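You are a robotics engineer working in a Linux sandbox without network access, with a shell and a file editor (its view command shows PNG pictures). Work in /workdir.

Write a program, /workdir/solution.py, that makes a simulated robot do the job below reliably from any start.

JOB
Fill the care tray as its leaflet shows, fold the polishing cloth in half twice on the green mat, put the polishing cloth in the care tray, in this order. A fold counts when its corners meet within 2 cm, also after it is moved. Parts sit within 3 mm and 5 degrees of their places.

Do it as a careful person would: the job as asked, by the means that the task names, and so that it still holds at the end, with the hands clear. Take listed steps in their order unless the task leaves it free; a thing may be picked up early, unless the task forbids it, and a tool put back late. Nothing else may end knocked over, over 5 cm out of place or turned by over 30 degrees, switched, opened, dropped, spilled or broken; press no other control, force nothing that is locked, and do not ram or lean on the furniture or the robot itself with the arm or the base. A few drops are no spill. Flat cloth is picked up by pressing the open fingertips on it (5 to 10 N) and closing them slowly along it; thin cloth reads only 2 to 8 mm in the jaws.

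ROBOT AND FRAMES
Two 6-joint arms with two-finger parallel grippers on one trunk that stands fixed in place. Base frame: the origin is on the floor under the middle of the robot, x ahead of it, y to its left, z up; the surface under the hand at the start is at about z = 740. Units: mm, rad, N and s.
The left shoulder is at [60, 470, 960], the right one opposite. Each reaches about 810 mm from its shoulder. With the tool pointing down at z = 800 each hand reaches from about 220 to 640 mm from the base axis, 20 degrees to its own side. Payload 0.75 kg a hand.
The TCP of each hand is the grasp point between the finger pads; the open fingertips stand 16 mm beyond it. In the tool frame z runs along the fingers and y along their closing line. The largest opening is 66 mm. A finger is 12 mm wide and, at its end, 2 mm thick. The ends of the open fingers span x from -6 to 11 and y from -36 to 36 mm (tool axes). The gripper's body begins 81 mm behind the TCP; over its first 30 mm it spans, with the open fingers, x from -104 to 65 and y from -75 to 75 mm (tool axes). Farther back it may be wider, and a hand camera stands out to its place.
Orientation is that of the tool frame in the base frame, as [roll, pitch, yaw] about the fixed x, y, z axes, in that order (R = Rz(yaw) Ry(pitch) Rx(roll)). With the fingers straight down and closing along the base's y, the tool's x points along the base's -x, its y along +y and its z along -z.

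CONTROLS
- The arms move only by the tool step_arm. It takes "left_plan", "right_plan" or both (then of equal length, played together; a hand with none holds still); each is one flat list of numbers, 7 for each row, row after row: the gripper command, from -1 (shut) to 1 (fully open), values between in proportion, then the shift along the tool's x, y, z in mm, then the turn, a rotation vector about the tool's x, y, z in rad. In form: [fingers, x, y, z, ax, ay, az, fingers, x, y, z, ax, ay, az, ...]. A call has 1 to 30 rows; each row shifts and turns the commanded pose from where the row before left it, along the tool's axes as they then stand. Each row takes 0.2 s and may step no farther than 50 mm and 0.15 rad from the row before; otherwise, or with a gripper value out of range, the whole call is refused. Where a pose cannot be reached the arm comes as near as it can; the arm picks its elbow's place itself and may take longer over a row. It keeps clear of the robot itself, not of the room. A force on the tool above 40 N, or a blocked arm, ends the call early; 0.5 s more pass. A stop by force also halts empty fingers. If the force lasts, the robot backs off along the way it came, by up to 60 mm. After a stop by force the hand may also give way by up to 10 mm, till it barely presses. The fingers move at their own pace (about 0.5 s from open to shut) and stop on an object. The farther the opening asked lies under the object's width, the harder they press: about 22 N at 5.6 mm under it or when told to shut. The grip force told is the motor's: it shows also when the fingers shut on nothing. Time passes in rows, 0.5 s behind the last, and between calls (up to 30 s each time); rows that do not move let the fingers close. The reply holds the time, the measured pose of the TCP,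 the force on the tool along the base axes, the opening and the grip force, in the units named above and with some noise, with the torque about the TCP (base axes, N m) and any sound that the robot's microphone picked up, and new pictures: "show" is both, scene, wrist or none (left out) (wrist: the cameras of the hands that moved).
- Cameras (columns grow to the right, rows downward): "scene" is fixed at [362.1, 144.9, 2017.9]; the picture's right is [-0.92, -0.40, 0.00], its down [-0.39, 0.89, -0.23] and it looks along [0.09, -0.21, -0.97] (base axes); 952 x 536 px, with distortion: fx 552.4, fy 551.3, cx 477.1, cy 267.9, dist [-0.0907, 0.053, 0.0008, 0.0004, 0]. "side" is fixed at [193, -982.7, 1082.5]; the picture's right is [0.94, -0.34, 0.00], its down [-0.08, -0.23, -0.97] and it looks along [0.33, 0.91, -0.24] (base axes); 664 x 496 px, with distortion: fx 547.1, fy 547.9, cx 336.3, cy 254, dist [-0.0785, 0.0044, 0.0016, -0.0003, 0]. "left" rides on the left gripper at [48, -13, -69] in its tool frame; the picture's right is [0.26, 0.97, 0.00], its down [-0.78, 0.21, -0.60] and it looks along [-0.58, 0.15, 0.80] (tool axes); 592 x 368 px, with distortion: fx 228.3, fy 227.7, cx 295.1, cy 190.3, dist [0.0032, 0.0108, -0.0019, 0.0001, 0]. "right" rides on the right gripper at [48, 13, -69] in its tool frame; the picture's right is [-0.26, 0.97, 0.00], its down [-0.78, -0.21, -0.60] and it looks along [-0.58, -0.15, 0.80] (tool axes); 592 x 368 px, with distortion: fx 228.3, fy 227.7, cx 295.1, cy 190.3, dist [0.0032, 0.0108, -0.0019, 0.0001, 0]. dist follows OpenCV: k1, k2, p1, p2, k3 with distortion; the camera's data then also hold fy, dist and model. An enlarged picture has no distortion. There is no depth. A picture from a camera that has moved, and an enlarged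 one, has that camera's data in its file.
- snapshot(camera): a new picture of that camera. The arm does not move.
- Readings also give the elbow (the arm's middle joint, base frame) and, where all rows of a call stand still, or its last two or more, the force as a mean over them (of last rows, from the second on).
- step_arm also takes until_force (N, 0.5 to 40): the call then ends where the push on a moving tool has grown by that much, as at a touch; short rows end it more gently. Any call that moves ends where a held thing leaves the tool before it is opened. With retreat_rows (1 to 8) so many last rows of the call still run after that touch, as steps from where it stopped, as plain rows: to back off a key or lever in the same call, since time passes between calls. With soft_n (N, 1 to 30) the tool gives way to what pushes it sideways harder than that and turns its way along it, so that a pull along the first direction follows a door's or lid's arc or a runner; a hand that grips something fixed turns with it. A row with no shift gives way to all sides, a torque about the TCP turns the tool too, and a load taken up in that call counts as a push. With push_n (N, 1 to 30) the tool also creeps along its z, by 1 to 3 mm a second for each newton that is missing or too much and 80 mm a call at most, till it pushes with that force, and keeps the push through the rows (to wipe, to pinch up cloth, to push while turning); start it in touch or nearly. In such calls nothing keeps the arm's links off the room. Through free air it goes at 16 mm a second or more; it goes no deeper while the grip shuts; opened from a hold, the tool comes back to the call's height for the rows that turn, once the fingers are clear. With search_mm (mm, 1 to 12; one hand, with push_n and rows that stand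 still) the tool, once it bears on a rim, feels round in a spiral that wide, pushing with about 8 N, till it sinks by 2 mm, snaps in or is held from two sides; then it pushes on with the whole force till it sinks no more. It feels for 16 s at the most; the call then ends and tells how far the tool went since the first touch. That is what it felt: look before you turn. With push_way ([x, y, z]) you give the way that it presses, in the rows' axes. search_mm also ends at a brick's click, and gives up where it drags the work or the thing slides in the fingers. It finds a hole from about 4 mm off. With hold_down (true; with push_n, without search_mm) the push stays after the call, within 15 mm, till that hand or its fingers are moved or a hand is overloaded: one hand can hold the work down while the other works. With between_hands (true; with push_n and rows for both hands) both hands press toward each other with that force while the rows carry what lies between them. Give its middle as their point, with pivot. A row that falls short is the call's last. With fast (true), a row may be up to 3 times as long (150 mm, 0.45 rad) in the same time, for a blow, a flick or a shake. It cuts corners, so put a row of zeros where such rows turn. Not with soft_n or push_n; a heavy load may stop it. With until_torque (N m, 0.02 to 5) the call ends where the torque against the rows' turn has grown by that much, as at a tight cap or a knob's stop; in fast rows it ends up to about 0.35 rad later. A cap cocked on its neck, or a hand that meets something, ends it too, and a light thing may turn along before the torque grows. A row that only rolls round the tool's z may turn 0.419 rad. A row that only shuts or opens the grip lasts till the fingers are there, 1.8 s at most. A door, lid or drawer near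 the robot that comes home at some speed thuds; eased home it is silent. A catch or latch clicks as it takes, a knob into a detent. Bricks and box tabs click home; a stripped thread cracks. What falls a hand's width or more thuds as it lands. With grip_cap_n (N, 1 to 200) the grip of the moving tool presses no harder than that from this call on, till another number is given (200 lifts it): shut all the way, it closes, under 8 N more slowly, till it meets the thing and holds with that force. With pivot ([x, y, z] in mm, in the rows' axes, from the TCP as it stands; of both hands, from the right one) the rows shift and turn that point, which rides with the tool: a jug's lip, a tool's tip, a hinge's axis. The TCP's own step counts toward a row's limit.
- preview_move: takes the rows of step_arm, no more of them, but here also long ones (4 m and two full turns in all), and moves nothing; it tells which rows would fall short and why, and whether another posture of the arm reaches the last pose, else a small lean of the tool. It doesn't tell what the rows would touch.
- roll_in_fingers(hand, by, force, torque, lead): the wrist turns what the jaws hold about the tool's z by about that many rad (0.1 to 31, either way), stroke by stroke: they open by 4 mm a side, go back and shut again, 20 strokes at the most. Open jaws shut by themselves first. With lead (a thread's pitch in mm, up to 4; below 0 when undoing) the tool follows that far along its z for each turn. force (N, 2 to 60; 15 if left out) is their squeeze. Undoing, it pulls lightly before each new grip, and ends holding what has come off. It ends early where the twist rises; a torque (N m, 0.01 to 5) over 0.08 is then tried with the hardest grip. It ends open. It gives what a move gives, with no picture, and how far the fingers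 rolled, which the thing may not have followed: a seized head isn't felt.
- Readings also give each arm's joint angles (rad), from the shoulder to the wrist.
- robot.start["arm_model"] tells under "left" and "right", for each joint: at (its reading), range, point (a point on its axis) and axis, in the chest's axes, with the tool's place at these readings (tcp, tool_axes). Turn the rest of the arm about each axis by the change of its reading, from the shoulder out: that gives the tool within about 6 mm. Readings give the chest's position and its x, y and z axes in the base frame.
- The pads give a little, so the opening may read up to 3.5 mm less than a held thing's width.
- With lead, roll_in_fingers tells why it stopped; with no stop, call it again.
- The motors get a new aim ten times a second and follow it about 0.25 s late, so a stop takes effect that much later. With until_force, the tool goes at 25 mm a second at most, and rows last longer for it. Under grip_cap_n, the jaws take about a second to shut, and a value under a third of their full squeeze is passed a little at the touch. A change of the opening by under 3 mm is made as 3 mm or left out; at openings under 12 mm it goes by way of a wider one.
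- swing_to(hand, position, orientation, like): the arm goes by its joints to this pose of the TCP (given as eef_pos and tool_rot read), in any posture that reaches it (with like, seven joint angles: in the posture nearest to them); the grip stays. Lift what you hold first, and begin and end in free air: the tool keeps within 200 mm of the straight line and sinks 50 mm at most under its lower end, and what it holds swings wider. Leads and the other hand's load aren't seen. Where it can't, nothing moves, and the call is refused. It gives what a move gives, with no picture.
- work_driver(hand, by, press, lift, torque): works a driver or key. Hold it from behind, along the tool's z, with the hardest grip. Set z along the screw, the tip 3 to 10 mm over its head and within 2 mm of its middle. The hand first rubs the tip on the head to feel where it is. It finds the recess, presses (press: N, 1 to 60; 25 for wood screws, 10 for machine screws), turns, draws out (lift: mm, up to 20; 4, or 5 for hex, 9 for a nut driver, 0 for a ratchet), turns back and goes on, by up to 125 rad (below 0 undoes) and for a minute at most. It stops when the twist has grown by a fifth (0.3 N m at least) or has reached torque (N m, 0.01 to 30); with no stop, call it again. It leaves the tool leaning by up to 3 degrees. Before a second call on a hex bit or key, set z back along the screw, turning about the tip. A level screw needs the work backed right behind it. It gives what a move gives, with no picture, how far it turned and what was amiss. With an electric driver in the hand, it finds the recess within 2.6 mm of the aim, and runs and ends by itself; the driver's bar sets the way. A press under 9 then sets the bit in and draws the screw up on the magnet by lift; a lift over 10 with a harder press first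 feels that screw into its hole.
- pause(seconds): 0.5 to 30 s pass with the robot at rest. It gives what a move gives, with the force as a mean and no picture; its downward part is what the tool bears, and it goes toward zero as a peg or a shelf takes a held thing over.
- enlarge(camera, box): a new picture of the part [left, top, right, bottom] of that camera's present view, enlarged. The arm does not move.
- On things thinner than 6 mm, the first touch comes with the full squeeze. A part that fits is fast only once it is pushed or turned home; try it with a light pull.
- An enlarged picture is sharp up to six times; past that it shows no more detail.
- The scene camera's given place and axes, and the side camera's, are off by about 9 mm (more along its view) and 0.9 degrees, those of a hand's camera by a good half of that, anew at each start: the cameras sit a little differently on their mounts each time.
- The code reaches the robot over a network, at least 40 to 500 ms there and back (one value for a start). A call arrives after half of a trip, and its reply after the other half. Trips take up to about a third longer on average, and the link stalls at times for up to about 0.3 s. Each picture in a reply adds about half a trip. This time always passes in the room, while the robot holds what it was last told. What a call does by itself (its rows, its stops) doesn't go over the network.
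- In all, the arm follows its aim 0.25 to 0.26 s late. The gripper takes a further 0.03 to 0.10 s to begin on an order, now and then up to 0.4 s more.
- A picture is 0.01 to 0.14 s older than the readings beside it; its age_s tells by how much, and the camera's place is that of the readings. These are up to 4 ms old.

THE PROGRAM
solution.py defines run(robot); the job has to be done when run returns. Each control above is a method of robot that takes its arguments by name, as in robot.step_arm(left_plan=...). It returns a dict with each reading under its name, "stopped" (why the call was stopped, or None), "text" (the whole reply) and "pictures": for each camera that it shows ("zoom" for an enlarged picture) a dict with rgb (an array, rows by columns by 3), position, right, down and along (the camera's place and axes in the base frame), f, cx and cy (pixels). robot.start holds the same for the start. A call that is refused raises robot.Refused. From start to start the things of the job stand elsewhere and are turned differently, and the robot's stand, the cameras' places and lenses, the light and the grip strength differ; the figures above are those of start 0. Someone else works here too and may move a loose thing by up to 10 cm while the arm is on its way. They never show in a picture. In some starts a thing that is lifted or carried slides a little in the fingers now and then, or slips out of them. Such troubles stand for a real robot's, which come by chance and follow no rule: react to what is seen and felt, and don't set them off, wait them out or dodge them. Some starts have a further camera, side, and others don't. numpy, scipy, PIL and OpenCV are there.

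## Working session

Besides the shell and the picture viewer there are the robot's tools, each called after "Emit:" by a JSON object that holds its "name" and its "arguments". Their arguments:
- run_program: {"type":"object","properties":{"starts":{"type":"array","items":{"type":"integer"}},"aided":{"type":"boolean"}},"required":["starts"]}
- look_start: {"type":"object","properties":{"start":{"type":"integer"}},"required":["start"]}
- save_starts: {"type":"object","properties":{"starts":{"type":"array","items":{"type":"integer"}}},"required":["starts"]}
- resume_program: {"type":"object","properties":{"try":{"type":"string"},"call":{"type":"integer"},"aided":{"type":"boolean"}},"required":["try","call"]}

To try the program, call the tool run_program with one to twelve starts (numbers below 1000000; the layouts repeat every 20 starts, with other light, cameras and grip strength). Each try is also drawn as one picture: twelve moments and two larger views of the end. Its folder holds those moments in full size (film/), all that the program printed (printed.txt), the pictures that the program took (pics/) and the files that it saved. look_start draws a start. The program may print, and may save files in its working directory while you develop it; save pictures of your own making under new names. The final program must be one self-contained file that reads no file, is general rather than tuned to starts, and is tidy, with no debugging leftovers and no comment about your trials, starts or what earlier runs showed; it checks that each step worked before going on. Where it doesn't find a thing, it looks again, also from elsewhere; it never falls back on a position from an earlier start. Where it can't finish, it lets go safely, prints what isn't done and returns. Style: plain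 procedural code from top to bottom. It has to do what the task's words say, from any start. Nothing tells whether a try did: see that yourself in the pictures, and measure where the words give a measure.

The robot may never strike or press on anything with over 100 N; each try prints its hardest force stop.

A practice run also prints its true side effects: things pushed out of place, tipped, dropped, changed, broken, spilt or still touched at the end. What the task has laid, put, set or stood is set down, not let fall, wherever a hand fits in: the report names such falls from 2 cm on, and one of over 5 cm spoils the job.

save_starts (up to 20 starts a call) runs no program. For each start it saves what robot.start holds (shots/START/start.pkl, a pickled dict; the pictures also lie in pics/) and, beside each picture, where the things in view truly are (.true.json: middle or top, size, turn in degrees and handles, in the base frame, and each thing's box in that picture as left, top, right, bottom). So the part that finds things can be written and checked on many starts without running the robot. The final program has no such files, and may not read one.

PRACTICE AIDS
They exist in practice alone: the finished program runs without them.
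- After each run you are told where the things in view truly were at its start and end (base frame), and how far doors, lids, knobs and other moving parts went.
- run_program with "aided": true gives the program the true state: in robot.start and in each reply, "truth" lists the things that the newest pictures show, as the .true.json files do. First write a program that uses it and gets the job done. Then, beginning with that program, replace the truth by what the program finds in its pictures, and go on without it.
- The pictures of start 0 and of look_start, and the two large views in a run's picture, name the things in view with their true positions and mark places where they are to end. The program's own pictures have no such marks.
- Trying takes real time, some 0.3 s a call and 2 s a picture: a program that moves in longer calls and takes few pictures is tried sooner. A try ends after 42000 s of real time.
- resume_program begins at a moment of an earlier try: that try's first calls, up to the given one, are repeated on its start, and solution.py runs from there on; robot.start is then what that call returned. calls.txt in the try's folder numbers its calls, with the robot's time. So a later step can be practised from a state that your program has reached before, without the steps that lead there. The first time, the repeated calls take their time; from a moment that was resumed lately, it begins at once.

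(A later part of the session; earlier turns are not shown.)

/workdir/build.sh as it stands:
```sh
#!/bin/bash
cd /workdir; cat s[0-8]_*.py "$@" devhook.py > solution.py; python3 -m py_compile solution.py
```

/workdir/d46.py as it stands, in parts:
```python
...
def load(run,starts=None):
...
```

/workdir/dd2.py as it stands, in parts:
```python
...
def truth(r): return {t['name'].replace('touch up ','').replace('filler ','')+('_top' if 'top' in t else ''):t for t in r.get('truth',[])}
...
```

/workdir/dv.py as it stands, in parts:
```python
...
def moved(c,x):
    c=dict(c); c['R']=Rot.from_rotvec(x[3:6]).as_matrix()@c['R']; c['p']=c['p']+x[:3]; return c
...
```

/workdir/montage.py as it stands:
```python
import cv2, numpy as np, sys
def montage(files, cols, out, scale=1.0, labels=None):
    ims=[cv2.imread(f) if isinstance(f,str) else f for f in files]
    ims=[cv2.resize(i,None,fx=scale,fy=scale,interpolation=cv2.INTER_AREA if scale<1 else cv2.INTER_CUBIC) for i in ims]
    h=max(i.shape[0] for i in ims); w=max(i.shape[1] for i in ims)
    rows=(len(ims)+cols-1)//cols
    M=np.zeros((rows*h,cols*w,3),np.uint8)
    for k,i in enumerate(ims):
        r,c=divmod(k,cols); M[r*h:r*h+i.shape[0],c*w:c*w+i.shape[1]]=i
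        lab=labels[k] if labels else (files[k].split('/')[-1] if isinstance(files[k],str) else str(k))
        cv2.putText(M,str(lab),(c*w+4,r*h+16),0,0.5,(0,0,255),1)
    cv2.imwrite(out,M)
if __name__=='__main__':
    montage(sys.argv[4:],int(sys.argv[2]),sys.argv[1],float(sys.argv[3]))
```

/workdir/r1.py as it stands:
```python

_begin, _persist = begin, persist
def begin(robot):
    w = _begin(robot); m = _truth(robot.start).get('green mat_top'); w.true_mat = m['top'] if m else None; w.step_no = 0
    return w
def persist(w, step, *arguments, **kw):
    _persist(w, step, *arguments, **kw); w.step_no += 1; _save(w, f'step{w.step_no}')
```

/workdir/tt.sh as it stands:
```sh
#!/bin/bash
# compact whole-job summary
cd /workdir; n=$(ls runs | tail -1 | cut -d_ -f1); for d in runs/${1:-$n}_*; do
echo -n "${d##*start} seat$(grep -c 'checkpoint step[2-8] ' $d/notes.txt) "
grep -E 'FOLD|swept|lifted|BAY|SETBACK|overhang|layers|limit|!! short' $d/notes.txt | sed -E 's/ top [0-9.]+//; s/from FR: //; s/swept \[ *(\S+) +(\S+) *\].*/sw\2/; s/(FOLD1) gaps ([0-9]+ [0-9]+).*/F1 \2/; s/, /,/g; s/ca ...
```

Emit:
{"name": "run_program", "arguments": {"starts": [400,401,402,403,404,405,406,407,408,409,410,411], "aided": true}}

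```text
start 400: the program ran to its end; ended at 719 s after 351 calls; force stops 0; side effects: none; picture: runs/096_start400/film.png
truly, at the start (base frame, mm): polish tin middle [408.0, 77.0, 759.0], turned 51.0 degrees; oil bottle middle [417.0, 250.0, 784.0], turned 156.0 degrees; wax brush middle [477.0, 109.0, 781.0], turned 90.0 degrees; beech touch up pen middle [550.0, 120.0, 792.0], turned -90.0 degrees; white touch up pen middle [550.0, 200.0, 792.0], turned -90.0 degrees; beech filler stick middle [453.0, 163.0, 770.0], turned -42.0 degrees; white filler stick middle [630.0, 123.0, 770.0], turned 21.0 degrees; polishing cloth middle [532.0, -113.0, 744.0], its own corners [[380.0, 14.0, 743.0], [397.0, -263.0, 743.0], [683.0, -231.0, 743.0], [668.0, 24.0, 743.0]], 94% lying open; green mat top [520.0, -115.0, 742.0], turned -90.0 degrees; care tray top [576.0, -420.0, 744.0], turned -90.0 degrees; care tray middle [520.0, -420.0, 755.0], turned -90.0 degrees; small drawer box middle [620.0, 480.0, 762.0], turned -90.0 degrees
truly, at the end (base frame, mm): polish tin middle [397.0, -355.0, 764.0], turned 34.0 degrees; oil bottle middle [446.0, -400.0, 790.0], turned 96.0 degrees; wax brush middle [383.0, -416.0, 787.0], turned 47.0 degrees; beech touch up pen middle [450.0, -456.0, 794.0], turned -122.0 degrees; white touch up pen middle [450.0, -501.0, 794.0], turned -137.0 degrees; beech filler stick middle [394.0, -456.0, 776.0], turned -90.0 degrees; white filler stick middle [395.0, -501.0, 776.0], turned -89.0 degrees; polishing cloth middle [573.0, -436.0, 749.0], its own corners [[640.0, -499.0, 754.0], [635.0, -507.0, 745.0], [634.0, -509.0, 746.0], [637.0, -506.0, 753.0]], 26% lying open; green mat top [520.0, -115.0,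 742.0], turned -90.0 degrees; care tray top [576.0, -420.0, 744.0], turned -90.0 degrees; riser side middle [415.0, -730.0, 780.0], turned 90.0 degrees; riser divider middle [485.0, -730.0, 780.0], turned 90.0 degrees; care tray middle [520.0, -420.0, 755.0], turned -90.0 degrees; riser side middle [555.0, -730.0, 780.0], turned 90.0 degrees
The parts and the folded cloth are in the tray.
cpu 31.4

start 401: the program ran to its end; ended at 689 s after 346 calls; force stops 0; side effects: none; picture: runs/096_start401/film.png
truly, at the start (base frame, mm): polish tin middle [390.0, 226.0, 758.0], turned -56.0 degrees; oil bottle middle [627.0, 172.0, 784.0], turned 140.0 degrees; wax brush middle [643.0, 236.0, 781.0], turned -105.0 degrees; beech touch up pen middle [500.0, 170.0, 792.0], turned -90.0 degrees; white touch up pen middle [500.0, 250.0, 792.0], turned -90.0 degrees; beech filler stick middle [301.0, 187.0, 770.0], turned 121.0 degrees; white filler stick middle [412.0, 150.0, 770.0], turned -106.0 degrees; polishing cloth middle [482.0, -29.0, 744.0], its own corners [[330.0, 98.0, 743.0], [348.0, -179.0, 743.0], [633.0, -147.0, 743.0], [618.0, 108.0, 743.0]], 94% lying open; green mat top [470.0, -65.0, 742.0], turned -90.0 degrees; care tray top [526.0, -370.0, 744.0], turned -90.0 degrees; small drawer box middle [570.0, 530.0, 762.0], turned -90.0 degrees; care tray middle [470.0, -370.0, 755.0], turned -90.0 degrees
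truly, at the end (base frame, mm): polish tin middle [347.0, -306.0, 764.0], turned -91.0 degrees; oil bottle middle [395.0, -351.0, 790.0], turned 66.0 degrees; wax brush middle [331.0, -368.0, 787.0], turned 146.0 degrees; beech touch up pen middle [399.0, -406.0, 794.0], turned -133.0 degrees; white touch up pen middle [399.0, -451.0, 794.0], turned -130.0 degrees; beech filler stick middle [344.0, -407.0, 776.0], turned 90.0 degrees; white filler stick middle [344.0, -452.0, 776.0], turned -90.0 degrees; polishing cloth middle [524.0, -379.0, 748.0], its own corners [[592.0, -441.0, 752.0], [593.0, -443.0, 746.0], [592.0, -448.0, 747.0], [591.0, -446.0, 751.0]], 26% lying open; green mat top [470.0, -65.0, 742.0], turned -90.0 degrees; care tray top [525.0, -371.0, 744.0], turned -90.0 degrees; riser side middle [365.0, -680.0, 780.0], turned 90.0 degrees; riser divider middle [435.0, -680.0, 780.0], turned 90.0 degrees; riser side middle [505.0, -680.0, 780.0], turned 90.0 degrees; care tray middle [469.0, -371.0, 755.0], turned -90.0 degrees; small drawer box middle [570.0, 530.0, 762.0], turned -90.0 degrees
The parts and the folded cloth are in the tray.
cpu 31.3

start 402: the program ran to its end; ended at 765 s after 348 calls; force stops 0; side effects: none; picture: runs/096_start402/film.png
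truly, at the start (base frame, mm): polish tin middle [659.0, 257.0, 758.0], turned -84.0 degrees; oil bottle middle [431.0, 317.0, 784.0], turned -110.0 degrees; wax brush middle [576.0, 201.0, 781.0], turned 81.0 degrees; beech touch up pen middle [500.0, 220.0, 792.0], turned -90.0 degrees; white touch up pen middle [500.0, 300.0, 792.0], turned -90.0 degrees; beech filler stick middle [585.0, 294.0, 770.0], turned -67.0 degrees; white filler stick middle [360.0, 213.0, 770.0], turned 85.0 degrees; polishing cloth middle [479.0, -26.0, 745.0], its own corners [[321.0, 93.0, 743.0], [353.0, -183.0, 743.0], [636.0, -136.0, 743.0], [608.0, 118.0, 743.0]], 94% lying open; green mat top [470.0, -15.0, 742.0], turned -90.0 degrees; care tray top [526.0, -320.0, 744.0], turned -90.0 degrees; care tray middle [470.0, -320.0, 755.0], turned -90.0 degrees; small drawer box middle [570.0, 580.0, 762.0], turned -90.0 degrees
truly, at the end (base frame, mm): polish tin middle [348.0, -255.0, 764.0], turned -130.0 degrees; oil bottle middle [396.0, -301.0, 790.0], turned -167.0 degrees; wax brush middle [324.0, -308.0, 787.0], turned 37.0 degrees; beech touch up pen middle [399.0, -356.0, 794.0], turned -142.0 degrees; white touch up pen middle [400.0, -401.0, 794.0], turned -138.0 degrees; beech filler stick middle [346.0, -342.0, 776.0], turned -90.0 degrees; white filler stick middle [345.0, -400.0, 776.0], turned 90.0 degrees; polishing cloth middle [527.0, -329.0, 748.0], its own corners [[596.0, -388.0, 752.0], [594.0, -396.0, 745.0], [595.0, -399.0, 747.0], [596.0, -393.0, 751.0]], 26% lying open; green mat top [470.0, -15.0, 742.0], turned -90.0 degrees; care tray top [526.0, -320.0, 744.0], turned -90.0 degrees; riser side middle [365.0, -630.0, 780.0], turned 90.0 degrees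; riser divider middle [435.0, -630.0, 780.0], turned 90.0 degrees; riser side middle [505.0, -630.0, 780.0], turned 90.0 degrees; small drawer box middle [570.0, 580.0, 762.0], turned -90.0 degrees; care tray middle [470.0, -320.0, 755.0], turned -90.0 degrees
The parts and the folded cloth are in the tray.
cpu 30.7

start 403: the program ran to its end; ended at 708 s after 340 calls; force stops 0; side effects: none; picture: runs/096_start403/film.png
truly, at the start (base frame, mm): polish tin middle [368.0, 330.0, 758.0], turned -145.0 degrees; oil bottle middle [591.0, 291.0, 784.0], turned 178.0 degrees; wax brush middle [396.0, 414.0, 781.0], turned 82.0 degrees; beech touch up pen middle [500.0, 270.0, 792.0], turned -90.0 degrees; white touch up pen middle [500.0, 350.0, 792.0], turned -90.0 degrees; beech filler stick middle [426.0, 256.0, 770.0], turned -60.0 degrees; white filler stick middle [314.0, 255.0, 770.0], turned 44.0 degrees; polishing cloth middle [479.0, 44.0, 744.0], its own corners [[339.0, 185.0, 743.0], [331.0, -93.0, 743.0], [618.0, -88.0, 743.0], [627.0, 168.0, 743.0]], 94% lying open; green mat top [470.0, 35.0, 742.0], turned -90.0 degrees; care tray top [526.0, -270.0, 744.0], turned -90.0 degrees; care tray middle [470.0, -270.0, 755.0], turned -90.0 degrees
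truly, at the end (base frame, mm): polish tin middle [348.0, -205.0, 764.0], turned 176.0 degrees; oil bottle middle [396.0, -250.0, 790.0], turned 133.0 degrees; wax brush middle [332.0, -265.0, 787.0], turned -1.0 degrees; beech touch up pen middle [400.0, -305.0, 794.0], turned -124.0 degrees; white touch up pen middle [401.0, -350.0, 794.0], turned -134.0 degrees; beech filler stick middle [346.0, -306.0, 776.0], turned -90.0 degrees; white filler stick middle [346.0, -350.0, 776.0], turned 90.0 degrees; polishing cloth middle [528.0, -284.0, 748.0], its own corners [[595.0, -345.0, 751.0], [596.0, -349.0, 745.0], [596.0, -353.0, 747.0], [594.0, -350.0, 749.0]], 25% lying open; green mat top [470.0, 35.0, 742.0], turned -90.0 degrees; care tray top [526.0, -270.0, 744.0], turned -90.0 degrees; riser side middle [365.0, -580.0, 780.0], turned 90.0 degrees; riser divider middle [435.0, -580.0, 780.0], turned 90.0 degrees; riser side middle [505.0, -580.0, 780.0], turned 90.0 degrees; small drawer box middle [570.0, 630.0, 762.0], turned -90.0 degrees; care tray middle [470.0, -270.0, 755.0], turned -90.0 degrees
The parts and the folded cloth are in the tray.
cpu 27.0

start 404: the program ran to its end; ended at 816 s after 351 calls; force stops 0; side effects: none; picture: runs/096_start404/film.png
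truly, at the start (base frame, mm): polish tin middle [411.0, 281.0, 758.0], turned -16.0 degrees; oil bottle middle [305.0, 205.0, 784.0], turned 141.0 degrees; wax brush middle [626.0, 303.0, 781.0], turned -102.0 degrees; beech touch up pen middle [500.0, 220.0, 792.0], turned -90.0 degrees; white touch up pen middle [500.0, 300.0, 792.0], turned -90.0 degrees; beech filler stick middle [534.0, 290.0, 770.0], turned -53.0 degrees; white filler stick middle [345.0, 358.0, 770.0], turned 68.0 degrees; polishing cloth middle [478.0, -18.0, 744.0], its own corners [[334.0, 118.0, 743.0], [335.0, -160.0, 743.0], [622.0, -145.0, 743.0], [622.0, 111.0, 743.0]], 94% lying open; green mat top [470.0, -15.0, 742.0], turned -90.0 degrees; care tray top [526.0, -320.0, 744.0], turned -90.0 degrees; care tray middle [470.0, -320.0, 755.0], turned -90.0 degrees
truly, at the end (base frame, mm): polish tin middle [347.0, -254.0, 764.0], turned -66.0 degrees; oil bottle middle [395.0, -301.0, 790.0], turned 91.0 degrees; wax brush middle [332.0, -315.0, 787.0], turned 165.0 degrees; beech touch up pen middle [399.0, -356.0, 794.0], turned -130.0 degrees; white touch up pen middle [398.0, -401.0, 794.0], turned -133.0 degrees; beech filler stick middle [344.0, -356.0, 776.0], turned -90.0 degrees; white filler stick middle [344.0, -400.0, 776.0], turned 87.0 degrees; polishing cloth middle [527.0, -333.0, 748.0], its own corners [[587.0, -399.0, 752.0], [591.0, -407.0, 745.0], [589.0, -409.0, 748.0], [586.0, -403.0, 751.0]], 26% lying open; green mat top [470.0, -15.0, 742.0], turned -90.0 degrees; care tray top [525.0, -321.0, 744.0], turned -90.0 degrees; riser side middle [365.0, -630.0, 780.0], turned 90.0 degrees; riser divider middle [435.0, -630.0, 780.0], turned 90.0 degrees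; riser side middle [505.0, -630.0, 780.0], turned 90.0 degrees; small drawer box middle [570.0, 580.0, 762.0], turned -90.0 degrees; care tray middle [469.0, -320.0, 755.0], turned -90.0 degrees
The parts and the folded cloth are in the tray.
cpu 26.7

start 405: the program ran to its end; ended at 914 s after 475 calls; force stops 0; side effects: none; picture: runs/096_start405/film.png
truly, at the start (base frame, mm): polish tin middle [612.0, 318.0, 758.0], turned -7.0 degrees; oil bottle middle [294.0, 393.0, 784.0], turned -30.0 degrees; wax brush middle [376.0, 254.0, 781.0], turned -67.0 degrees; beech touch up pen middle [450.0, 220.0, 792.0], turned -90.0 degrees; white touch up pen middle [450.0, 300.0, 792.0], turned -90.0 degrees; beech filler stick middle [528.0, 281.0, 770.0], turned -44.0 degrees; white filler stick middle [427.0, 367.0, 770.0], turned -178.0 degrees; polishing cloth middle [425.0, -5.0, 744.0], its own corners [[283.0, 133.0, 743.0], [280.0, -144.0, 743.0], [566.0, -134.0, 743.0], [571.0, 121.0, 743.0]], 93% lying open; green mat top [420.0, -15.0, 742.0], turned -90.0 degrees; care tray top [476.0, -320.0, 744.0], turned -90.0 degrees; small drawer box middle [520.0, 580.0, 762.0], turned -90.0 degrees; care tray middle [420.0, -320.0, 755.0], turned -90.0 degrees; small drawer box middle [710.0, 580.0, 762.0], turned -90.0 degrees
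truly, at the end (base frame, mm): polish tin middle [297.0, -256.0, 764.0], turned -70.0 degrees; oil bottle middle [344.0, -301.0, 790.0], turned -14.0 degrees; wax brush middle [281.0, -318.0, 787.0], turned -150.0 degrees; beech touch up pen middle [348.0, -356.0, 794.0], turned -126.0 degrees; white touch up pen middle [348.0, -402.0, 794.0], turned -130.0 degrees; beech filler stick middle [293.0, -357.0, 776.0], turned -89.0 degrees; white filler stick middle [293.0, -401.0, 776.0], turned 89.0 degrees; polishing cloth middle [470.0, -335.0, 748.0], its own corners [[537.0, -403.0, 752.0], [531.0, -400.0, 745.0], [527.0, -411.0, 747.0], [536.0, -408.0, 750.0]], 27% lying open; green mat top [420.0, -15.0, 742.0], turned -90.0 degrees; care tray top [475.0, -321.0, 744.0], turned -90.0 degrees; riser side middle [315.0, -630.0, 780.0], turned 90.0 degrees; riser divider middle [385.0, -630.0, 780.0], turned 90.0 degrees; riser side middle [455.0, -630.0, 780.0], turned 90.0 degrees; small drawer box middle [520.0, 580.0, 762.0], turned -90.0 degrees; care tray middle [419.0, -321.0, 755.0], turned -90.0 degrees; riser back middle [615.0, -710.0, 780.0], turned -90.0 degrees
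Trying again: the oil bottle did not go into its hole.
Trying again: the oil bottle slipped out of the right hand.
Trying again: the oil bottle had to be turned round.
Trying again: the oil bottle slipped out of the right hand.
The parts and the folded cloth are in the tray.
cpu 43.1

start 406: the program ran to its end; ended at 777 s after 358 calls; force stops 0; side effects: none; picture: runs/096_start406/film.png
truly, at the start (base frame, mm): polish tin middle [363.0, 207.0, 758.0], turned -30.0 degrees; oil bottle middle [640.0, 254.0, 784.0], turned -147.0 degrees; wax brush middle [442.0, 289.0, 781.0], turned -5.0 degrees; beech touch up pen middle [500.0, 220.0, 792.0], turned -90.0 degrees; white touch up pen middle [500.0, 300.0, 792.0], turned -90.0 degrees; beech filler stick middle [389.0, 284.0, 770.0], turned 134.0 degrees; white filler stick middle [299.0, 235.0, 770.0], turned 4.0 degrees; polishing cloth middle [462.0, 0.0, 744.0], its own corners [[311.0, 129.0, 743.0], [326.0, -149.0, 743.0], [612.0, -120.0, 743.0], [600.0, 136.0, 743.0]], 94% lying open; green mat top [470.0, -15.0, 742.0], turned -90.0 degrees; care tray top [526.0, -320.0, 744.0], turned -90.0 degrees; care tray middle [470.0, -320.0, 755.0], turned -90.0 degrees
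truly, at the end (base frame, mm): polish tin middle [348.0, -253.0, 764.0], turned -72.0 degrees; oil bottle middle [395.0, -299.0, 790.0], turned 152.0 degrees; wax brush middle [332.0, -316.0, 787.0], turned -94.0 degrees; beech touch up pen middle [400.0, -356.0, 794.0], turned -131.0 degrees; white touch up pen middle [400.0, -401.0, 794.0], turned -128.0 degrees; beech filler stick middle [345.0, -357.0, 776.0], turned 91.0 degrees; white filler stick middle [345.0, -401.0, 776.0], turned 90.0 degrees; polishing cloth middle [529.0, -336.0, 749.0], its own corners [[593.0, -398.0, 758.0], [595.0, -398.0, 746.0], [593.0, -406.0, 748.0], [589.0, -415.0, 749.0]], 26% lying open; green mat top [470.0, -15.0, 742.0], turned -90.0 degrees; care tray top [526.0, -320.0, 744.0], turned -90.0 degrees; riser side middle [365.0, -630.0, 780.0], turned 90.0 degrees; riser divider middle [435.0, -630.0, 780.0], turned 90.0 degrees; riser side middle [505.0, -630.0, 780.0], turned 90.0 degrees; care tray middle [470.0, -320.0, 755.0], turned -90.0 degrees; small drawer box middle [570.0, 580.0, 762.0], turned -90.0 degrees
The parts and the folded cloth are in the tray.
cpu 31.3

start 407: the program ran to its end; ended at 311 s after 152 calls; force stops 0; side effects: none; picture: runs/096_start407/film.png
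truly, at the start (base frame, mm): polish tin middle [297.0, 352.0, 758.0], turned -122.0 degrees; oil bottle middle [494.0, 353.0, 784.0], turned -66.0 degrees; wax brush middle [674.0, 273.0, 781.0], turned -173.0 degrees; beech touch up pen middle [450.0, 270.0, 792.0], turned -90.0 degrees; white touch up pen middle [450.0, 350.0, 792.0], turned -90.0 degrees; beech filler stick middle [375.0, 408.0, 770.0], turned 78.0 degrees; white filler stick middle [296.0, 229.0, 770.0], turned 102.0 degrees; polishing cloth middle [425.0, 51.0, 744.0], its own corners [[266.0, 169.0, 743.0], [299.0, -107.0, 743.0], [582.0, -59.0, 743.0], [553.0, 196.0, 743.0]], 94% lying open; green mat top [420.0, 35.0, 742.0], turned -90.0 degrees; care tray top [476.0, -270.0, 744.0], turned -90.0 degrees; care tray middle [420.0, -270.0, 755.0], turned -90.0 degrees
truly, at the end (base frame, mm): polish tin middle [297.0, -205.0, 764.0], turned -136.0 degrees; oil bottle middle [345.0, -251.0, 790.0], turned -135.0 degrees; wax brush middle [282.0, -265.0, 787.0], turned 101.0 degrees; beech touch up pen middle [450.0, 270.0, 792.0], turned -90.0 degrees; white touch up pen middle [450.0, 350.0, 792.0], turned -90.0 degrees; beech filler stick middle [375.0, 408.0, 770.0], turned 78.0 degrees; white filler stick middle [296.0, 229.0, 770.0], turned 102.0 degrees; polishing cloth middle [425.0, 51.0, 744.0], its own corners [[266.0, 169.0, 743.0], [299.0, -107.0, 743.0], [582.0, -59.0, 743.0], [553.0, 196.0, 743.0]], 94% lying open; green mat top [420.0, 35.0, 742.0], turned -90.0 degrees; care tray top [476.0, -270.0, 744.0], turned -90.0 degrees; riser side middle [315.0, -580.0, 780.0], turned 90.0 degrees; riser divider middle [385.0, -580.0, 780.0], turned 90.0 degrees; riser side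 middle [455.0, -580.0, 780.0], turned 90.0 degrees; small drawer box middle [520.0, 630.0, 762.0], turned -90.0 degrees; care tray middle [420.0, -270.0, 755.0], turned -90.0 degrees; riser back middle [615.0, -660.0, 780.0], turned -90.0 degrees
Stopped: the beech pen is out of reach. Not done: putting the beech pen in the tray, putting the white pen in the tray, putting the beech stick in the tray, putting the white stick in the tray, folding the cloth once, folding it a second time, squaring its corners, putting it in the tray.
cpu 21.9

start 408: the program ran to its end; ended at 750 s after 334 calls; force stops 0; side effects: none; picture: runs/096_start408/film.png
truly, at the start (base frame, mm): polish tin middle [384.0, 371.0, 758.0], turned 94.0 degrees; oil bottle middle [541.0, 319.0, 784.0], turned -16.0 degrees; wax brush middle [461.0, 475.0, 781.0], turned 172.0 degrees; beech touch up pen middle [500.0, 320.0, 792.0], turned -90.0 degrees; white touch up pen middle [500.0, 400.0, 792.0], turned -90.0 degrees; beech filler stick middle [667.0, 292.0, 770.0], turned 77.0 degrees; white filler stick middle [645.0, 460.0, 770.0], turned -85.0 degrees; polishing cloth middle [481.0, 89.0, 744.0], its own corners [[327.0, 214.0, 743.0], [349.0, -63.0, 743.0], [634.0, -27.0, 743.0], [615.0, 228.0, 743.0]], 94% lying open; green mat top [470.0, 85.0, 742.0], turned -90.0 degrees; care tray top [526.0, -220.0, 744.0], turned -90.0 degrees; care tray middle [470.0, -220.0, 755.0], turned -90.0 degrees; care kit leaflet middle [812.0, 161.0, 873.0], turned -94.0 degrees; small drawer box middle [570.0, 680.0, 762.0], turned -90.0 degrees
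truly, at the end (base frame, mm): polish tin middle [347.0, -154.0, 764.0], turned 35.0 degrees; oil bottle middle [396.0, -199.0, 790.0], turned -87.0 degrees; wax brush middle [331.0, -215.0, 787.0], turned 71.0 degrees; beech touch up pen middle [400.0, -254.0, 794.0], turned -126.0 degrees; white touch up pen middle [399.0, -301.0, 794.0], turned -148.0 degrees; beech filler stick middle [345.0, -256.0, 776.0], turned 90.0 degrees; white filler stick middle [344.0, -300.0, 776.0], turned -91.0 degrees; polishing cloth middle [522.0, -238.0, 748.0], its own corners [[591.0, -299.0, 754.0], [595.0, -304.0, 745.0], [593.0, -305.0, 746.0], [592.0, -304.0, 751.0]], 27% lying open; green mat top [470.0, 85.0, 742.0], turned -90.0 degrees; care tray top [526.0, -220.0, 744.0], turned -90.0 degrees; riser side middle [365.0, -530.0, 780.0], turned 90.0 degrees; riser divider middle [435.0, -530.0, 780.0], turned 90.0 degrees; riser side middle [505.0, -530.0, 780.0], turned 90.0 degrees; small drawer box middle [570.0, 680.0, 762.0], turned -90.0 degrees
The parts and the folded cloth are in the tray.
cpu 28.8

start 409: the program ran to its end; ended at 865 s after 344 calls; force stops 0; side effects: none; picture: runs/096_start409/film.png
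truly, at the start (base frame, mm): polish tin middle [462.0, 392.0, 758.0], turned 62.0 degrees; oil bottle middle [323.0, 239.0, 784.0], turned -144.0 degrees; wax brush middle [681.0, 170.0, 781.0], turned -97.0 degrees; beech touch up pen middle [500.0, 220.0, 792.0], turned -90.0 degrees; white touch up pen middle [500.0, 300.0, 792.0], turned -90.0 degrees; beech filler stick middle [340.0, 293.0, 770.0], turned 137.0 degrees; white filler stick middle [430.0, 268.0, 770.0], turned -160.0 degrees; polishing cloth middle [475.0, -32.0, 744.0], its own corners [[315.0, 85.0, 743.0], [351.0, -190.0, 743.0], [633.0, -140.0, 743.0], [602.0, 114.0, 743.0]], 94% lying open; green mat top [470.0, -15.0, 742.0], turned -90.0 degrees; care tray top [526.0, -320.0, 744.0], turned -90.0 degrees; care tray middle [470.0, -320.0, 755.0], turned -90.0 degrees
truly, at the end (base frame, mm): polish tin middle [349.0, -253.0, 764.0], turned -10.0 degrees; oil bottle middle [397.0, -298.0, 790.0], turned -163.0 degrees; wax brush middle [335.0, -315.0, 787.0], turned -168.0 degrees; beech touch up pen middle [401.0, -353.0, 794.0], turned -134.0 degrees; white touch up pen middle [400.0, -398.0, 794.0], turned -158.0 degrees; beech filler stick middle [345.0, -354.0, 776.0], turned 90.0 degrees; white filler stick middle [345.0, -399.0, 776.0], turned -90.0 degrees; polishing cloth middle [527.0, -334.0, 749.0], its own corners [[589.0, -398.0, 752.0], [585.0, -408.0, 745.0], [587.0, -410.0, 747.0], [589.0, -402.0, 750.0]], 25% lying open; green mat top [470.0, -15.0, 742.0], turned -90.0 degrees; care tray top [526.0, -319.0, 744.0], turned -90.0 degrees; riser side middle [365.0, -630.0, 780.0], turned 90.0 degrees; riser divider middle [435.0, -630.0, 780.0], turned 90.0 degrees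; riser side middle [505.0, -630.0, 780.0], turned 90.0 degrees; care tray middle [470.0, -319.0, 755.0], turned -90.0 degrees; small drawer box middle [570.0, 580.0, 762.0], turned -90.0 degrees
The parts and the folded cloth are in the tray.
cpu 27.4

start 410: the program ran to its end; ended at 714 s after 366 calls; force stops 0; side effects: none; picture: runs/096_start410/film.png
truly, at the start (base frame, mm): polish tin middle [328.0, 381.0, 758.0], turned -175.0 degrees; oil bottle middle [584.0, 407.0, 784.0], turned 144.0 degrees; wax brush middle [694.0, 265.0, 781.0], turned 14.0 degrees; beech touch up pen middle [500.0, 270.0, 792.0], turned -90.0 degrees; white touch up pen middle [500.0, 350.0, 792.0], turned -90.0 degrees; beech filler stick middle [383.0, 291.0, 770.0], turned -90.0 degrees; white filler stick middle [324.0, 458.0, 770.0], turned 32.0 degrees; polishing cloth middle [482.0, 60.0, 744.0], its own corners [[338.0, 197.0, 743.0], [339.0, -81.0, 743.0], [625.0, -67.0, 743.0], [626.0, 189.0, 743.0]], 95% lying open; green mat top [470.0, 35.0, 742.0], turned -90.0 degrees; care tray top [526.0, -270.0, 744.0], turned -90.0 degrees; care tray middle [470.0, -270.0, 755.0], turned -90.0 degrees; small drawer box middle [570.0, 630.0, 762.0], turned -90.0 degrees
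truly, at the end (base frame, mm): polish tin middle [347.0, -205.0, 764.0], turned 169.0 degrees; oil bottle middle [395.0, -250.0, 790.0], turned 63.0 degrees; wax brush middle [332.0, -266.0, 787.0], turned -87.0 degrees; beech touch up pen middle [401.0, -305.0, 794.0], turned -144.0 degrees; white touch up pen middle [400.0, -350.0, 794.0], turned -146.0 degrees; beech filler stick middle [345.0, -307.0, 776.0], turned -90.0 degrees; white filler stick middle [346.0, -351.0, 776.0], turned -90.0 degrees; polishing cloth middle [529.0, -294.0, 749.0], its own corners [[588.0, -358.0, 757.0], [572.0, -369.0, 746.0], [583.0, -369.0, 750.0], [582.0, -369.0, 755.0]], 26% lying open; green mat top [470.0, 35.0, 742.0], turned -90.0 degrees; care tray top [526.0, -270.0, 744.0], turned -90.0 degrees; riser side middle [365.0, -580.0, 780.0], turned 90.0 degrees; riser divider middle [435.0, -580.0, 780.0], turned 90.0 degrees; riser side middle [505.0, -580.0, 780.0], turned 90.0 degrees; small drawer box middle [570.0, 630.0, 762.0], turned -90.0 degrees; care tray middle [470.0, -270.0, 755.0], turned -90.0 degrees
The parts and the folded cloth are in the tray.
cpu 32.5

start 411: the program ran to its end; ended at 299 s after 149 calls; force stops 0; side effects: none; picture: runs/096_start411/film.png
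truly, at the start (base frame, mm): polish tin middle [316.0, 386.0, 758.0], turned 70.0 degrees; oil bottle middle [511.0, 368.0, 784.0], turned 174.0 degrees; wax brush middle [648.0, 268.0, 781.0], turned -154.0 degrees; beech touch up pen middle [500.0, 220.0, 792.0], turned -90.0 degrees; white touch up pen middle [500.0, 300.0, 792.0], turned -90.0 degrees; beech filler stick middle [367.0, 216.0, 770.0], turned 123.0 degrees; white filler stick middle [295.0, 227.0, 770.0], turned -24.0 degrees; polishing cloth middle [469.0, -30.0, 744.0], its own corners [[319.0, 100.0, 743.0], [332.0, -177.0, 743.0], [617.0, -151.0, 743.0], [608.0, 105.0, 743.0]], 94% lying open; green mat top [470.0, -15.0, 742.0], turned -90.0 degrees; care tray top [526.0, -320.0, 744.0], turned -90.0 degrees; care tray middle [470.0, -320.0, 755.0], turned -90.0 degrees
truly, at the end (base frame, mm): polish tin middle [349.0, -254.0, 764.0], turned 45.0 degrees; oil bottle middle [396.0, -300.0, 790.0], turned 80.0 degrees; wax brush middle [332.0, -314.0, 787.0], turned 100.0 degrees; beech touch up pen middle [500.0, 220.0, 792.0], turned -90.0 degrees; white touch up pen middle [500.0, 300.0, 792.0], turned -90.0 degrees; beech filler stick middle [367.0, 216.0, 770.0], turned 123.0 degrees; white filler stick middle [295.0, 227.0, 770.0], turned -24.0 degrees; polishing cloth middle [469.0, -30.0, 744.0], its own corners [[320.0, 101.0, 743.0], [332.0, -177.0, 743.0], [617.0, -151.0, 743.0], [608.0, 105.0, 743.0]], 94% lying open; green mat top [470.0, -15.0, 742.0], turned -90.0 degrees; care tray top [526.0, -320.0, 744.0], turned -90.0 degrees; riser side middle [365.0, -630.0, 780.0], turned 90.0 degrees; riser divider middle [435.0, -630.0, 780.0], turned 90.0 degrees; riser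 side middle [505.0, -630.0, 780.0], turned 90.0 degrees; care tray middle [470.0, -320.0, 755.0], turned -90.0 degrees; small drawer box middle [570.0, 580.0, 762.0], turned -90.0 degrees
Stopped: the beech pen is out of reach. Not done: putting the beech pen in the tray, putting the white pen in the tray, putting the beech stick in the tray, putting the white stick in the tray, folding the cloth once, folding it a second time, squaring its corners, putting it in the tray.
cpu 20.9
```

```bash
cd /workdir
./tt.sh 096; tail -12 runs/096_start407/notes.txt | cut -c1-150; tail -6 runs/096_start411/notes.txt | cut -c1-150; grep -E "SEAT|SETBACK" runs/096_start402/notes.txt
```

```text
400 seat7 F1 2 2 sw39.7 l3.1 24 F2 24 [1,-4,-2] [1,18,8] [1,4,6] sh[ 0. -16.] ap 24.1 F2 sq1 14 [1,-2,-2] [1,5,10] [-1,-1,5] sh[0 0] ap 13.1 | oh 5.3 sw39.6 l7.6 15 BAY 14 [1,2,-1] [6,10,8] [3,3,7] 
401 seat7 F1 2 2 sw29.9 l5.0 24 F1 2 2 F2 14 [1,0,-2] [-4,7,9] [-4,2,6] sh[ 0. -4.] ap 9.9 | oh -1.0 sw32.7 l3.8 24 BAY 9 [1,5,-1] [0,7,5] [-1,2,4] 
402 seat7 F1 2 3 sw29.3 l4.8 33 F1 2 2 F2 14 [0,0,-2] [-1,10,8] [0,7,5] sh[ 0. -5.] ap 12.3 | oh -2.2 sw38.6 l3.9 33 BAY 12 [-1,3,-2] [1,11,5] [1,6,4] 
403 seat7 F1 2 2 sw35.3 l5.3 27 F1 2 2 F2 15 [1,0,-2] [-5,8,9] [-4,4,3] sh[ 0. -5.] ap 12.6 | oh -1.8 sw35.4 l4.0 27 BAY 9 [0,4,-2] [-1,8,4] [-2,3,2] 
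404 seat7 F1 3 2 sw32.5 l7.1 11 F1 3 3 F2 14 [0,-3,-1] [-6,7,7] [-7,3,5] sh[ 0. -8.] ap 13.0 | oh -2.0 sw39.8 l4.1 24 BAY 11 [2,2,-3] [-2,10,4] [-3,6,3] 
405 seat7 !oil bottle did not go into its hole 184 !oil bottle slipped out of the right hand 195 !oil bottle had to be turned round 218 !oil bottle slipped out of the right hand 241 F1 2 3 sw37.7 l6.2 10 F1 6 3 F2 11 [0,-1,-1] [0,6,8] [0,1,4] sh[ 0. -3.] ap 8.6 | oh -1.4 sw32.5 l4.0 14 BAY 14 [4,11,-2] [10,8,5] [9,3,3] 
406 seat7  SHORT F1 1 2 sw34.3 l3.0 33 F1 14 5 F2 28 [-1,-5,-1] [-21,9,12] [-15,-10,7] sh[13. -9.] ap 28.0 F2 sq1 16 [-1,-5,-1] [-7,4,10] [-6,-11,10] sh[ 0. -5.] ap 14.8 F2 sq2 20 [1,-3,-2] [-11,-3,11] [-10,-16,8] sh[4. 0.] ap 17.1 F2 sq3 20 [1,-3,-2] [-7,-2,11] [-9,-16,9] sh[0. 0.] ap 14.4 | oh -0.1 sw41.3 l3.9 33 BAY 20 [2,8,-2] [0,8,10] [-4,-9,1] 
407 seat4 Stopped: the beech pen is out of reach. Not done: putting the beech pen in the tray, putting the white pen in the tray,  
408 seat7 F1 3 3 sw34.1 l4.8 29 F1 2 4 F2 17 [-1,-3,-2] [-5,9,10] [-3,3,6] sh[ 0. -7.] ap 14.5 F2 sq1 16 [0,-1,-2] [-7,3,12] [-5,-1,7] sh[ 0. -1.] ap 7.9 | oh -0.3 sw34.8 l7.5 16 BAY 11 [2,1,-1] [-2,6,8] [-1,1,5] 
409 seat7  SHORT SHORT SHORT F1 1 2 sw36.8 l6.3 12 F1 2 2 F2 16 [0,-1,-2] [-7,6,11] [-6,2,6] sh[ 0. -4.] ap 10.8 | oh -2.1 sw39. l4.3 17 BAY 13 [-2,2,-2] [2,12,5] [2,8,3] 
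410 seat7  SHORT F1 2 2 sw37.6 l3.0 33 F1 9 7 F2 26 [-2,-7,-1] [-14,15,7] [-7,-1,7] sh[ 7. -15.] ap 27.6 F2 sq1 16 [-3,-1,-2] [-8,9,9] [-6,-2,6] sh[ 0. -2.] ap 10.3 | oh 6.6 sw35.9 l3.8 33 BAY 22 [-11,0,-4] [5,11,7] [-1,0,5] 
411 seat4 Stopped: the beech pen is out of reach. Not done: putting the beech pen in the tray, putting the white pen in the tray,  
   hold [ 0.31 -0.25 -0.09] tilt [ 0.26  0.61 -0.05] 0.82
   holes True [-0.03 -0.16  0.7 ]
   went [-0.31 -0.66 -1.29] [-0.5, 0.6, 1.8]
   hold [-0.18  0.22 -0.91] tilt [-0.16 -0.01  0.04] 0.9
   SEAT oil bottle [-0.36 -0.07 -0.92] 0.2 0.72
checkpoint step4 after call 148
   tray [-0.01 -0.02 -0.15]
   seen beech pen 0.55 [-0.05  0.03  0.01]
   seen white pen 0.82 [-0.  -0.1  0. ]
   seen beech stick 0.68 [ 0.04 -0.08 -0.  ]
   seen white stick 0.79 [ 0.04 -0.07  0.  ]
checkpoint step5 after call 152
   tray [ 0.37  0.09 -0.35]
   seen beech pen 0.63 [0.31 0.23 0.  ]
   seen white pen 0.86 [ 0.07 -0.19 -0.  ]
   seen beech stick 0.91 [0.14 0.02 0.01]
   seen white stick 0.88 [ 0.18 -0.05 -0.  ]
checkpoint step5 after call 149
   SEAT polish tin [-0.21 -0.83 -0.93] 0.8 0.91
   SEAT wax brush [-1.22  0.09  0.65] 0.8 0.85
   SEAT oil bottle [-0.17 -0.87 -0.61] 0.5 0.69
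   SEAT beech pen [ 0.02  0.13 -1.11] 0.5 0.82
   SEAT white pen [ 0.46 -0.05 -0.16] 0.9 0.6
   SEAT beech stick [ 0.6  -0.3   7.96] 0.7 0.51
   SEAT white stick [-0.64 -0.07  6.64] 4.0 0.7
```

```bash
cd /workdir && grep -n -A14 "^beech stick right" runs/096_start402/notes.txt | cut -c1-170 | head -60; python3 - <<'E'
import pickle,numpy as np
from dd2 import truth
L=pickle.load(open('runs/096_start402/log.pkl','rb')); last={}
for k,(n,kw,r) in enumerate(L):
    T=truth(r)
    for name in ('wax brush','beech stick','white stick'):
        if name in T:
            t=T[name]; c=np.array(t['centre'])
            if c[1]<-250 and c[2]<800 and (name not in last or np.abs(c-last[name]).max()>1.5): print(k,name,c,{a:b for a,b in t.items() if a not in('name','centre','box','size')}); last[name]=c
E
ls runs/096_start402/film
```

```text
117:beech stick right moved [ 0.09  0.49 -0.67] 0.91 lean 12.0 yaw 45.0 spare 82 room 108.0
118-   miss [-1.06 -1.46  0.61]
119-   shut r: p[370.6   4.4 771.4] F[-2.  -2.3  0.7] gap 15.0 33.5
120-   hold [-1.36  0.54  4.53] tilt [-0.96 -3.71  0.2 ] 0.75
121-   holes True [-1.1   0.26 -0.02]
122-   went [-0.63 -0.28  8.8 ] [-0.5, 0.2, 2.3]
123-   more [-0.29 -0.14  8.71] [0.3, 0.2, 2.0]
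124-   hold [ 1.81 -0.59 15.53] tilt [ 0.33 -0.6  -0.04] 0.68
125-   holes True [ 0.25 -0.08 -0.  ]
126-   went [ 0.24  0.13 -3.87] [0.2, 0.1, 0.8]
127-   hold [-0.31 -0.05 -1.62] tilt [ 0.09  0.37 -0.02] 0.69
128-   SEAT beech stick [ 0.6  -0.3   7.96] 0.7 0.51
129-checkpoint step7 after call 236
130-   tray [ 0.75 -0.05  0.05]
131-   seen white stick 0.85 [0.03 0.07 0.  ]
105 wax brush [ 333. -316.  787.] {'yaw': 41.0, 'tilt': 0, 'foot_top_z': [746.0, 828.0]}
226 beech stick [ 344. -359.  792.] {'yaw': -90.0, 'tilt': 2, 'foot_top_z': [761.0, 822.0]}
232 beech stick [ 344. -359.  795.] {'yaw': -91.0, 'tilt': 3, 'foot_top_z': [764.0, 825.0]}
234 wax brush [ 324. -308.  787.] {'yaw': 38.0, 'tilt': 24, 'foot_top_z': [744.0, 831.0]}
234 beech stick [ 346. -342.  776.] {'yaw': -90.0, 'tilt': 68, 'foot_top_z': [753.0, 798.0]}
261 white stick [ 345. -401.  776.] {'yaw': 90.0, 'tilt': 2, 'foot_top_z': [746.0, 807.0]}
00_0s.png
01_35s.png
02_67s.png
03_116s.png
04_174s.png
05_247s.png
06_310s.png
07_439s.png
08_590s.png
09_683s.png
10_695s.png
11_765s.png
```

```bash
cd /workdir && cat > d54.py <<'E'
import pickle,sys,cv2,numpy as np
from montage import montage
L=pickle.load(open(f'runs/{sys.argv[1]}/log.pkl','rb')); ims=[]
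a,b=int(sys.argv[2]),int(sys.argv[3])
for k in range(a,b+1):
    n,kw,r=L[k]
    for c,p in r['pictures'].items():
        im=cv2.resize(cv2.imdecode(p['png'],1),(420,260),interpolation=cv2.INTER_AREA); cv2.putText(im,f"call {k} {kw.get('camera')}",(30,14),0,.5,(0,0,255),1); ims.append(im)
    if len(sys.argv)>4 and n=='step_arm': print(k,[round(x) for x in r['right_eef_pos']],r['right_force'],r['right_finger_gap'],(r['stopped'] or '')[:60], r['text'][r['text'].find('sound'):][:60] if 'sound' in r['text'] else '')
montage(ims,3,'v/a.png')
E
python3 d54.py 096_start402 219 238 v
```

```text
220 [370, 5, 811] [0.1, -0.6, 2.3] 32.5  
221 [373, 2, 794] [-0.6, 0.0, 1.8] 32.5  
222 [373, 0, 789] [-2.0, -2.3, 0.7] 15.0  
223 [350, -345, 834] [0.5, -0.1, 1.6] 14.8  
225 [347, -352, 825] [0.0, 1.2, 1.3] 14.8  
226 [345, -356, 806] [-0.5, 0.2, 2.3] 14.8 stopped in row 10 (right hand): the force on the tool change 
227 [345, -356, 806] [0.3, 0.2, 2.0] 14.8 stopped in row 4 (right hand): the force on the tool changed 
228 [348, -355, 838] [-0.6, 0.8, -3.2] 14.8  
229 [342, -340, 835] [0.2, -0.4, 0.9] 14.8  
231 [347, -352, 841] [0.6, 0.5, 1.3] 14.8  
232 [345, -356, 809] [0.2, 0.1, 0.8] 14.8  
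234 [345, -356, 808] [0.9, -0.1, 0.8] 23.9  
235 [346, -356, 843] [0.4, 1.0, -3.7] 23.9  
237 [261, -575, 1007] [-0.6, -0.2, 1.9] 23.9  
```

View /workdir/v/a.png

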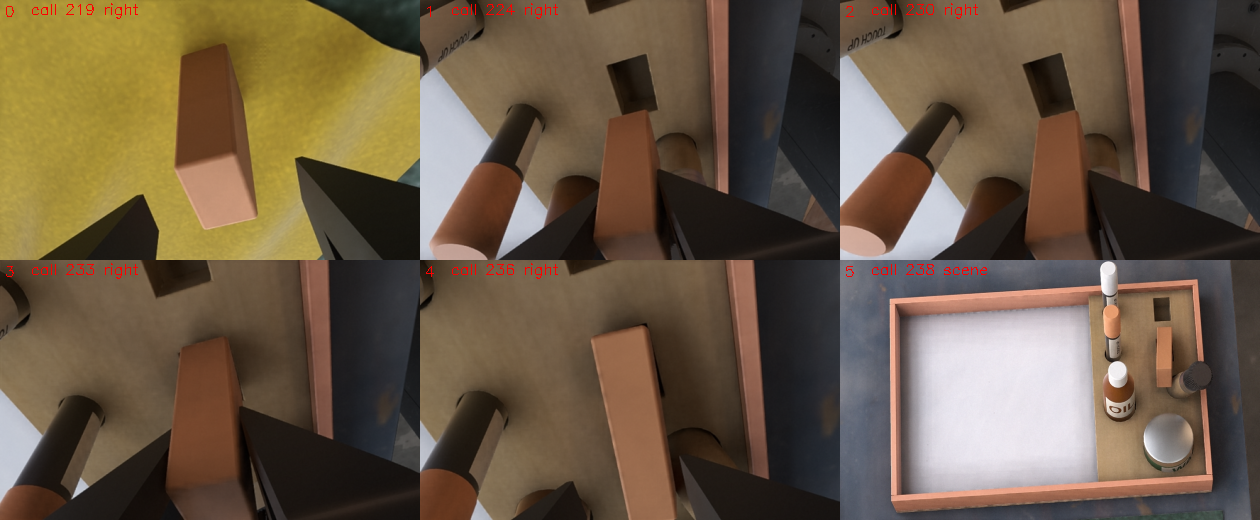

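```bash
cd /workdir && cat > d55.py <<'E'
import glob,re,sys,numpy as np
from collections import defaultdict
S=defaultdict(list); big=[]; W=[]
for d in sorted(sum([glob.glob(f'runs/{r}_*') for r in sys.argv[1:]],[])):
    try: t=open(d+'/notes.txt').read()
    except: continue
    for m in re.finditer(r'^(\w+ \w+) (right|left) moved(.*?)(?=^\w|\Z)',t,re.S|re.M):
        b=m[3]; ev=re.findall(r'(hold|went|more|down|SEAT)[^\[]*\[(.*?)\](.*)',b)
        z=[(k,float(v.split()[2]),r.split()[-1] if k in('hold','SEAT') else '') for k,v,r in ev]
        for k,v,r in z:
            if k=='SEAT': S[m[1]].append((v,float(r)))
        if any(k=='hold' and abs(v)>3 for k,v,r in z) or any(k=='SEAT' and abs(v)>3 for k,v,r in z): big.append(f"{d[5:8]}_{d[-3:]} {m[1]} {m[2][0]} "+' '.join(f'{k[0]}{v:.0f}'+(f'({r})' if r else '') for k,v,r in z))
        last=[v for k,v,r in z if k in('went','more')]
        if last and z[-1][0]=='SEAT': W.append(last[-1])
print('\n'.join(big))
for n,v in S.items(): v=np.array(v); print(n,len(v),'z',np.percentile(v[:,0],[0,10,50,90,100]).round(1),'edges',np.percentile(v[:,1],[0,10,50]).round(2))
print(np.percentile(W,[0,2,10,50,90,100]).round(1))
E
python3 d55.py 082 085 089 096
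```

```text
082_161 white stick r h3(0.79) w11 m11 h-1(0.8) w11 m11 h-0(0.79) w11 m11 h-0(0.8) w11 m11 h-0(0.79) w11 m11 h0(0.88) w11 m11 h0(0.82) w11 m11 h-0(0.75) w11 m11 h-3(0.9) d2 d2 d4
082_161 white stick r h3(0.77) w9 m9 h-1(0.85) w10 m10 h-1(0.77) w11 m11 h0(0.81) w10 m10 h-2(0.77) w12 m12 h-1(0.77) w12 m12 h-1(0.73) w12 m12 h-2(0.84) w-1 h-0(0.8) S-1(0.69)
082_167 white stick r h4(0.84) w11 m1 h-0(0.79) S2(0.87)
082_168 oil bottle r h3(0.98) w-4 h-1(0.63) S0(0.74)
082_168 white stick r h0(0.75) w-1 h-0(0.76) S5(0.73)
082_171 polish tin r h5(0.85) w-2 h-1(0.87) S-1(0.96)
082_171 beech stick r h3(0.72) w-3 h-3(0.73) S-2(0.7)
082_173 white pen r h-0(0.97) w0 h0(0.95) S4(0.63)
082_175 white pen r h1(1.0) w-1 h-0(0.95) S4(0.62)
082_179 oil bottle r h4(0.85) w-4 h-3(0.59) S-0(0.73)
089_164 oil bottle r h5(0.7) w-1 h-1(0.85) S-1(0.7)
089_164 white stick r h1(0.73) w-1 h0(0.78) S6(0.74)
089_190 beech stick l h5(0.73) d-0
096_400 polish tin r h4(0.84) w-2 h-1(0.9) S-2(0.94)
096_400 white stick r h2(0.76) w-0 h-4(0.61) S0(0.64)
096_401 wax brush r h-2(0.76) w-0 h4(0.64) S-0(0.71)
096_402 beech stick r h5(0.75) w9 m9 h16(0.68) w-4 h-2(0.69) S8(0.51)
096_402 white stick r h-1(0.68) w1 h2(0.61) S7(0.7)
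096_403 oil bottle r h4(0.93) w-4 h-1(0.57) S2(0.72)
096_403 beech stick r h3(0.88) w-2 h-2(0.76) S-1(0.79)
096_405 polish tin r h6(0.66) w7 m-0 h-1(0.64) S-1(0.88)
096_405 oil bottle r h-5(0.67) w20 m20 h-0(0.7) w20 m20 h-2(0.7) w22 m22 h0(0.73) w21 m21 h0(0.67) w21 m21 h-0(0.69) w22 m22 h-0(0.72) w21 m21 h-0(0.72) w21 m21 h7(0.71) d-0
096_405 oil bottle r h3(0.68) w-4 h-4(0.87) S-1(0.62)
096_405 beech stick r h8(0.78) w-2 h0(0.86) S-3(0.71)
096_405 white stick r h4(0.77) w12 m12 h-0(0.82) w12 m12 h-0(0.82) w9 m0 h-2(0.75) S-2(0.87)
096_406 beech stick r h7(0.74) w-3 h-3(0.76) S-2(0.84)
096_406 white stick l h4(0.85) d-0
096_408 white pen r h1(1.0) w-2 h-1(0.9) S4(0.65)
096_408 beech stick r h5(0.7) w11 m1 h-3(0.58) S7(0.65)
096_410 polish tin l h5(0.73) d-2
096_410 polish tin r h4(0.91) w-2 h-1(0.93) S-1(0.95)
polish tin 24 z [-2.1 -1.8 -1.3 -0.5  0.1] edges [0.88 0.9  0.95]
wax brush 24 z [-1.2 -0.5  0.3  1.3  2.5] edges [0.7  0.73 0.79]
oil bottle 24 z [-1.  -0.9  0.2  1.6  1.9] edges [0.6  0.63 0.69]
beech pen 21 z [-1.7 -1.1 -0.7 -0.3 -0.1] edges [0.82 0.86 0.89]
white pen 21 z [-1.2 -0.8 -0.2  3.7  3.9] edges [0.46 0.61 0.66]
beech stick 21 z [-2.5 -2.  -1.2  0.   8. ] edges [0.51 0.65 0.8 ]
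white stick 21 z [-2.6 -1.7  0.   4.9  6.6] edges [0.64 0.68 0.79]
[-4.1 -3.7 -2.2 -1.   0.2  2.6]
```

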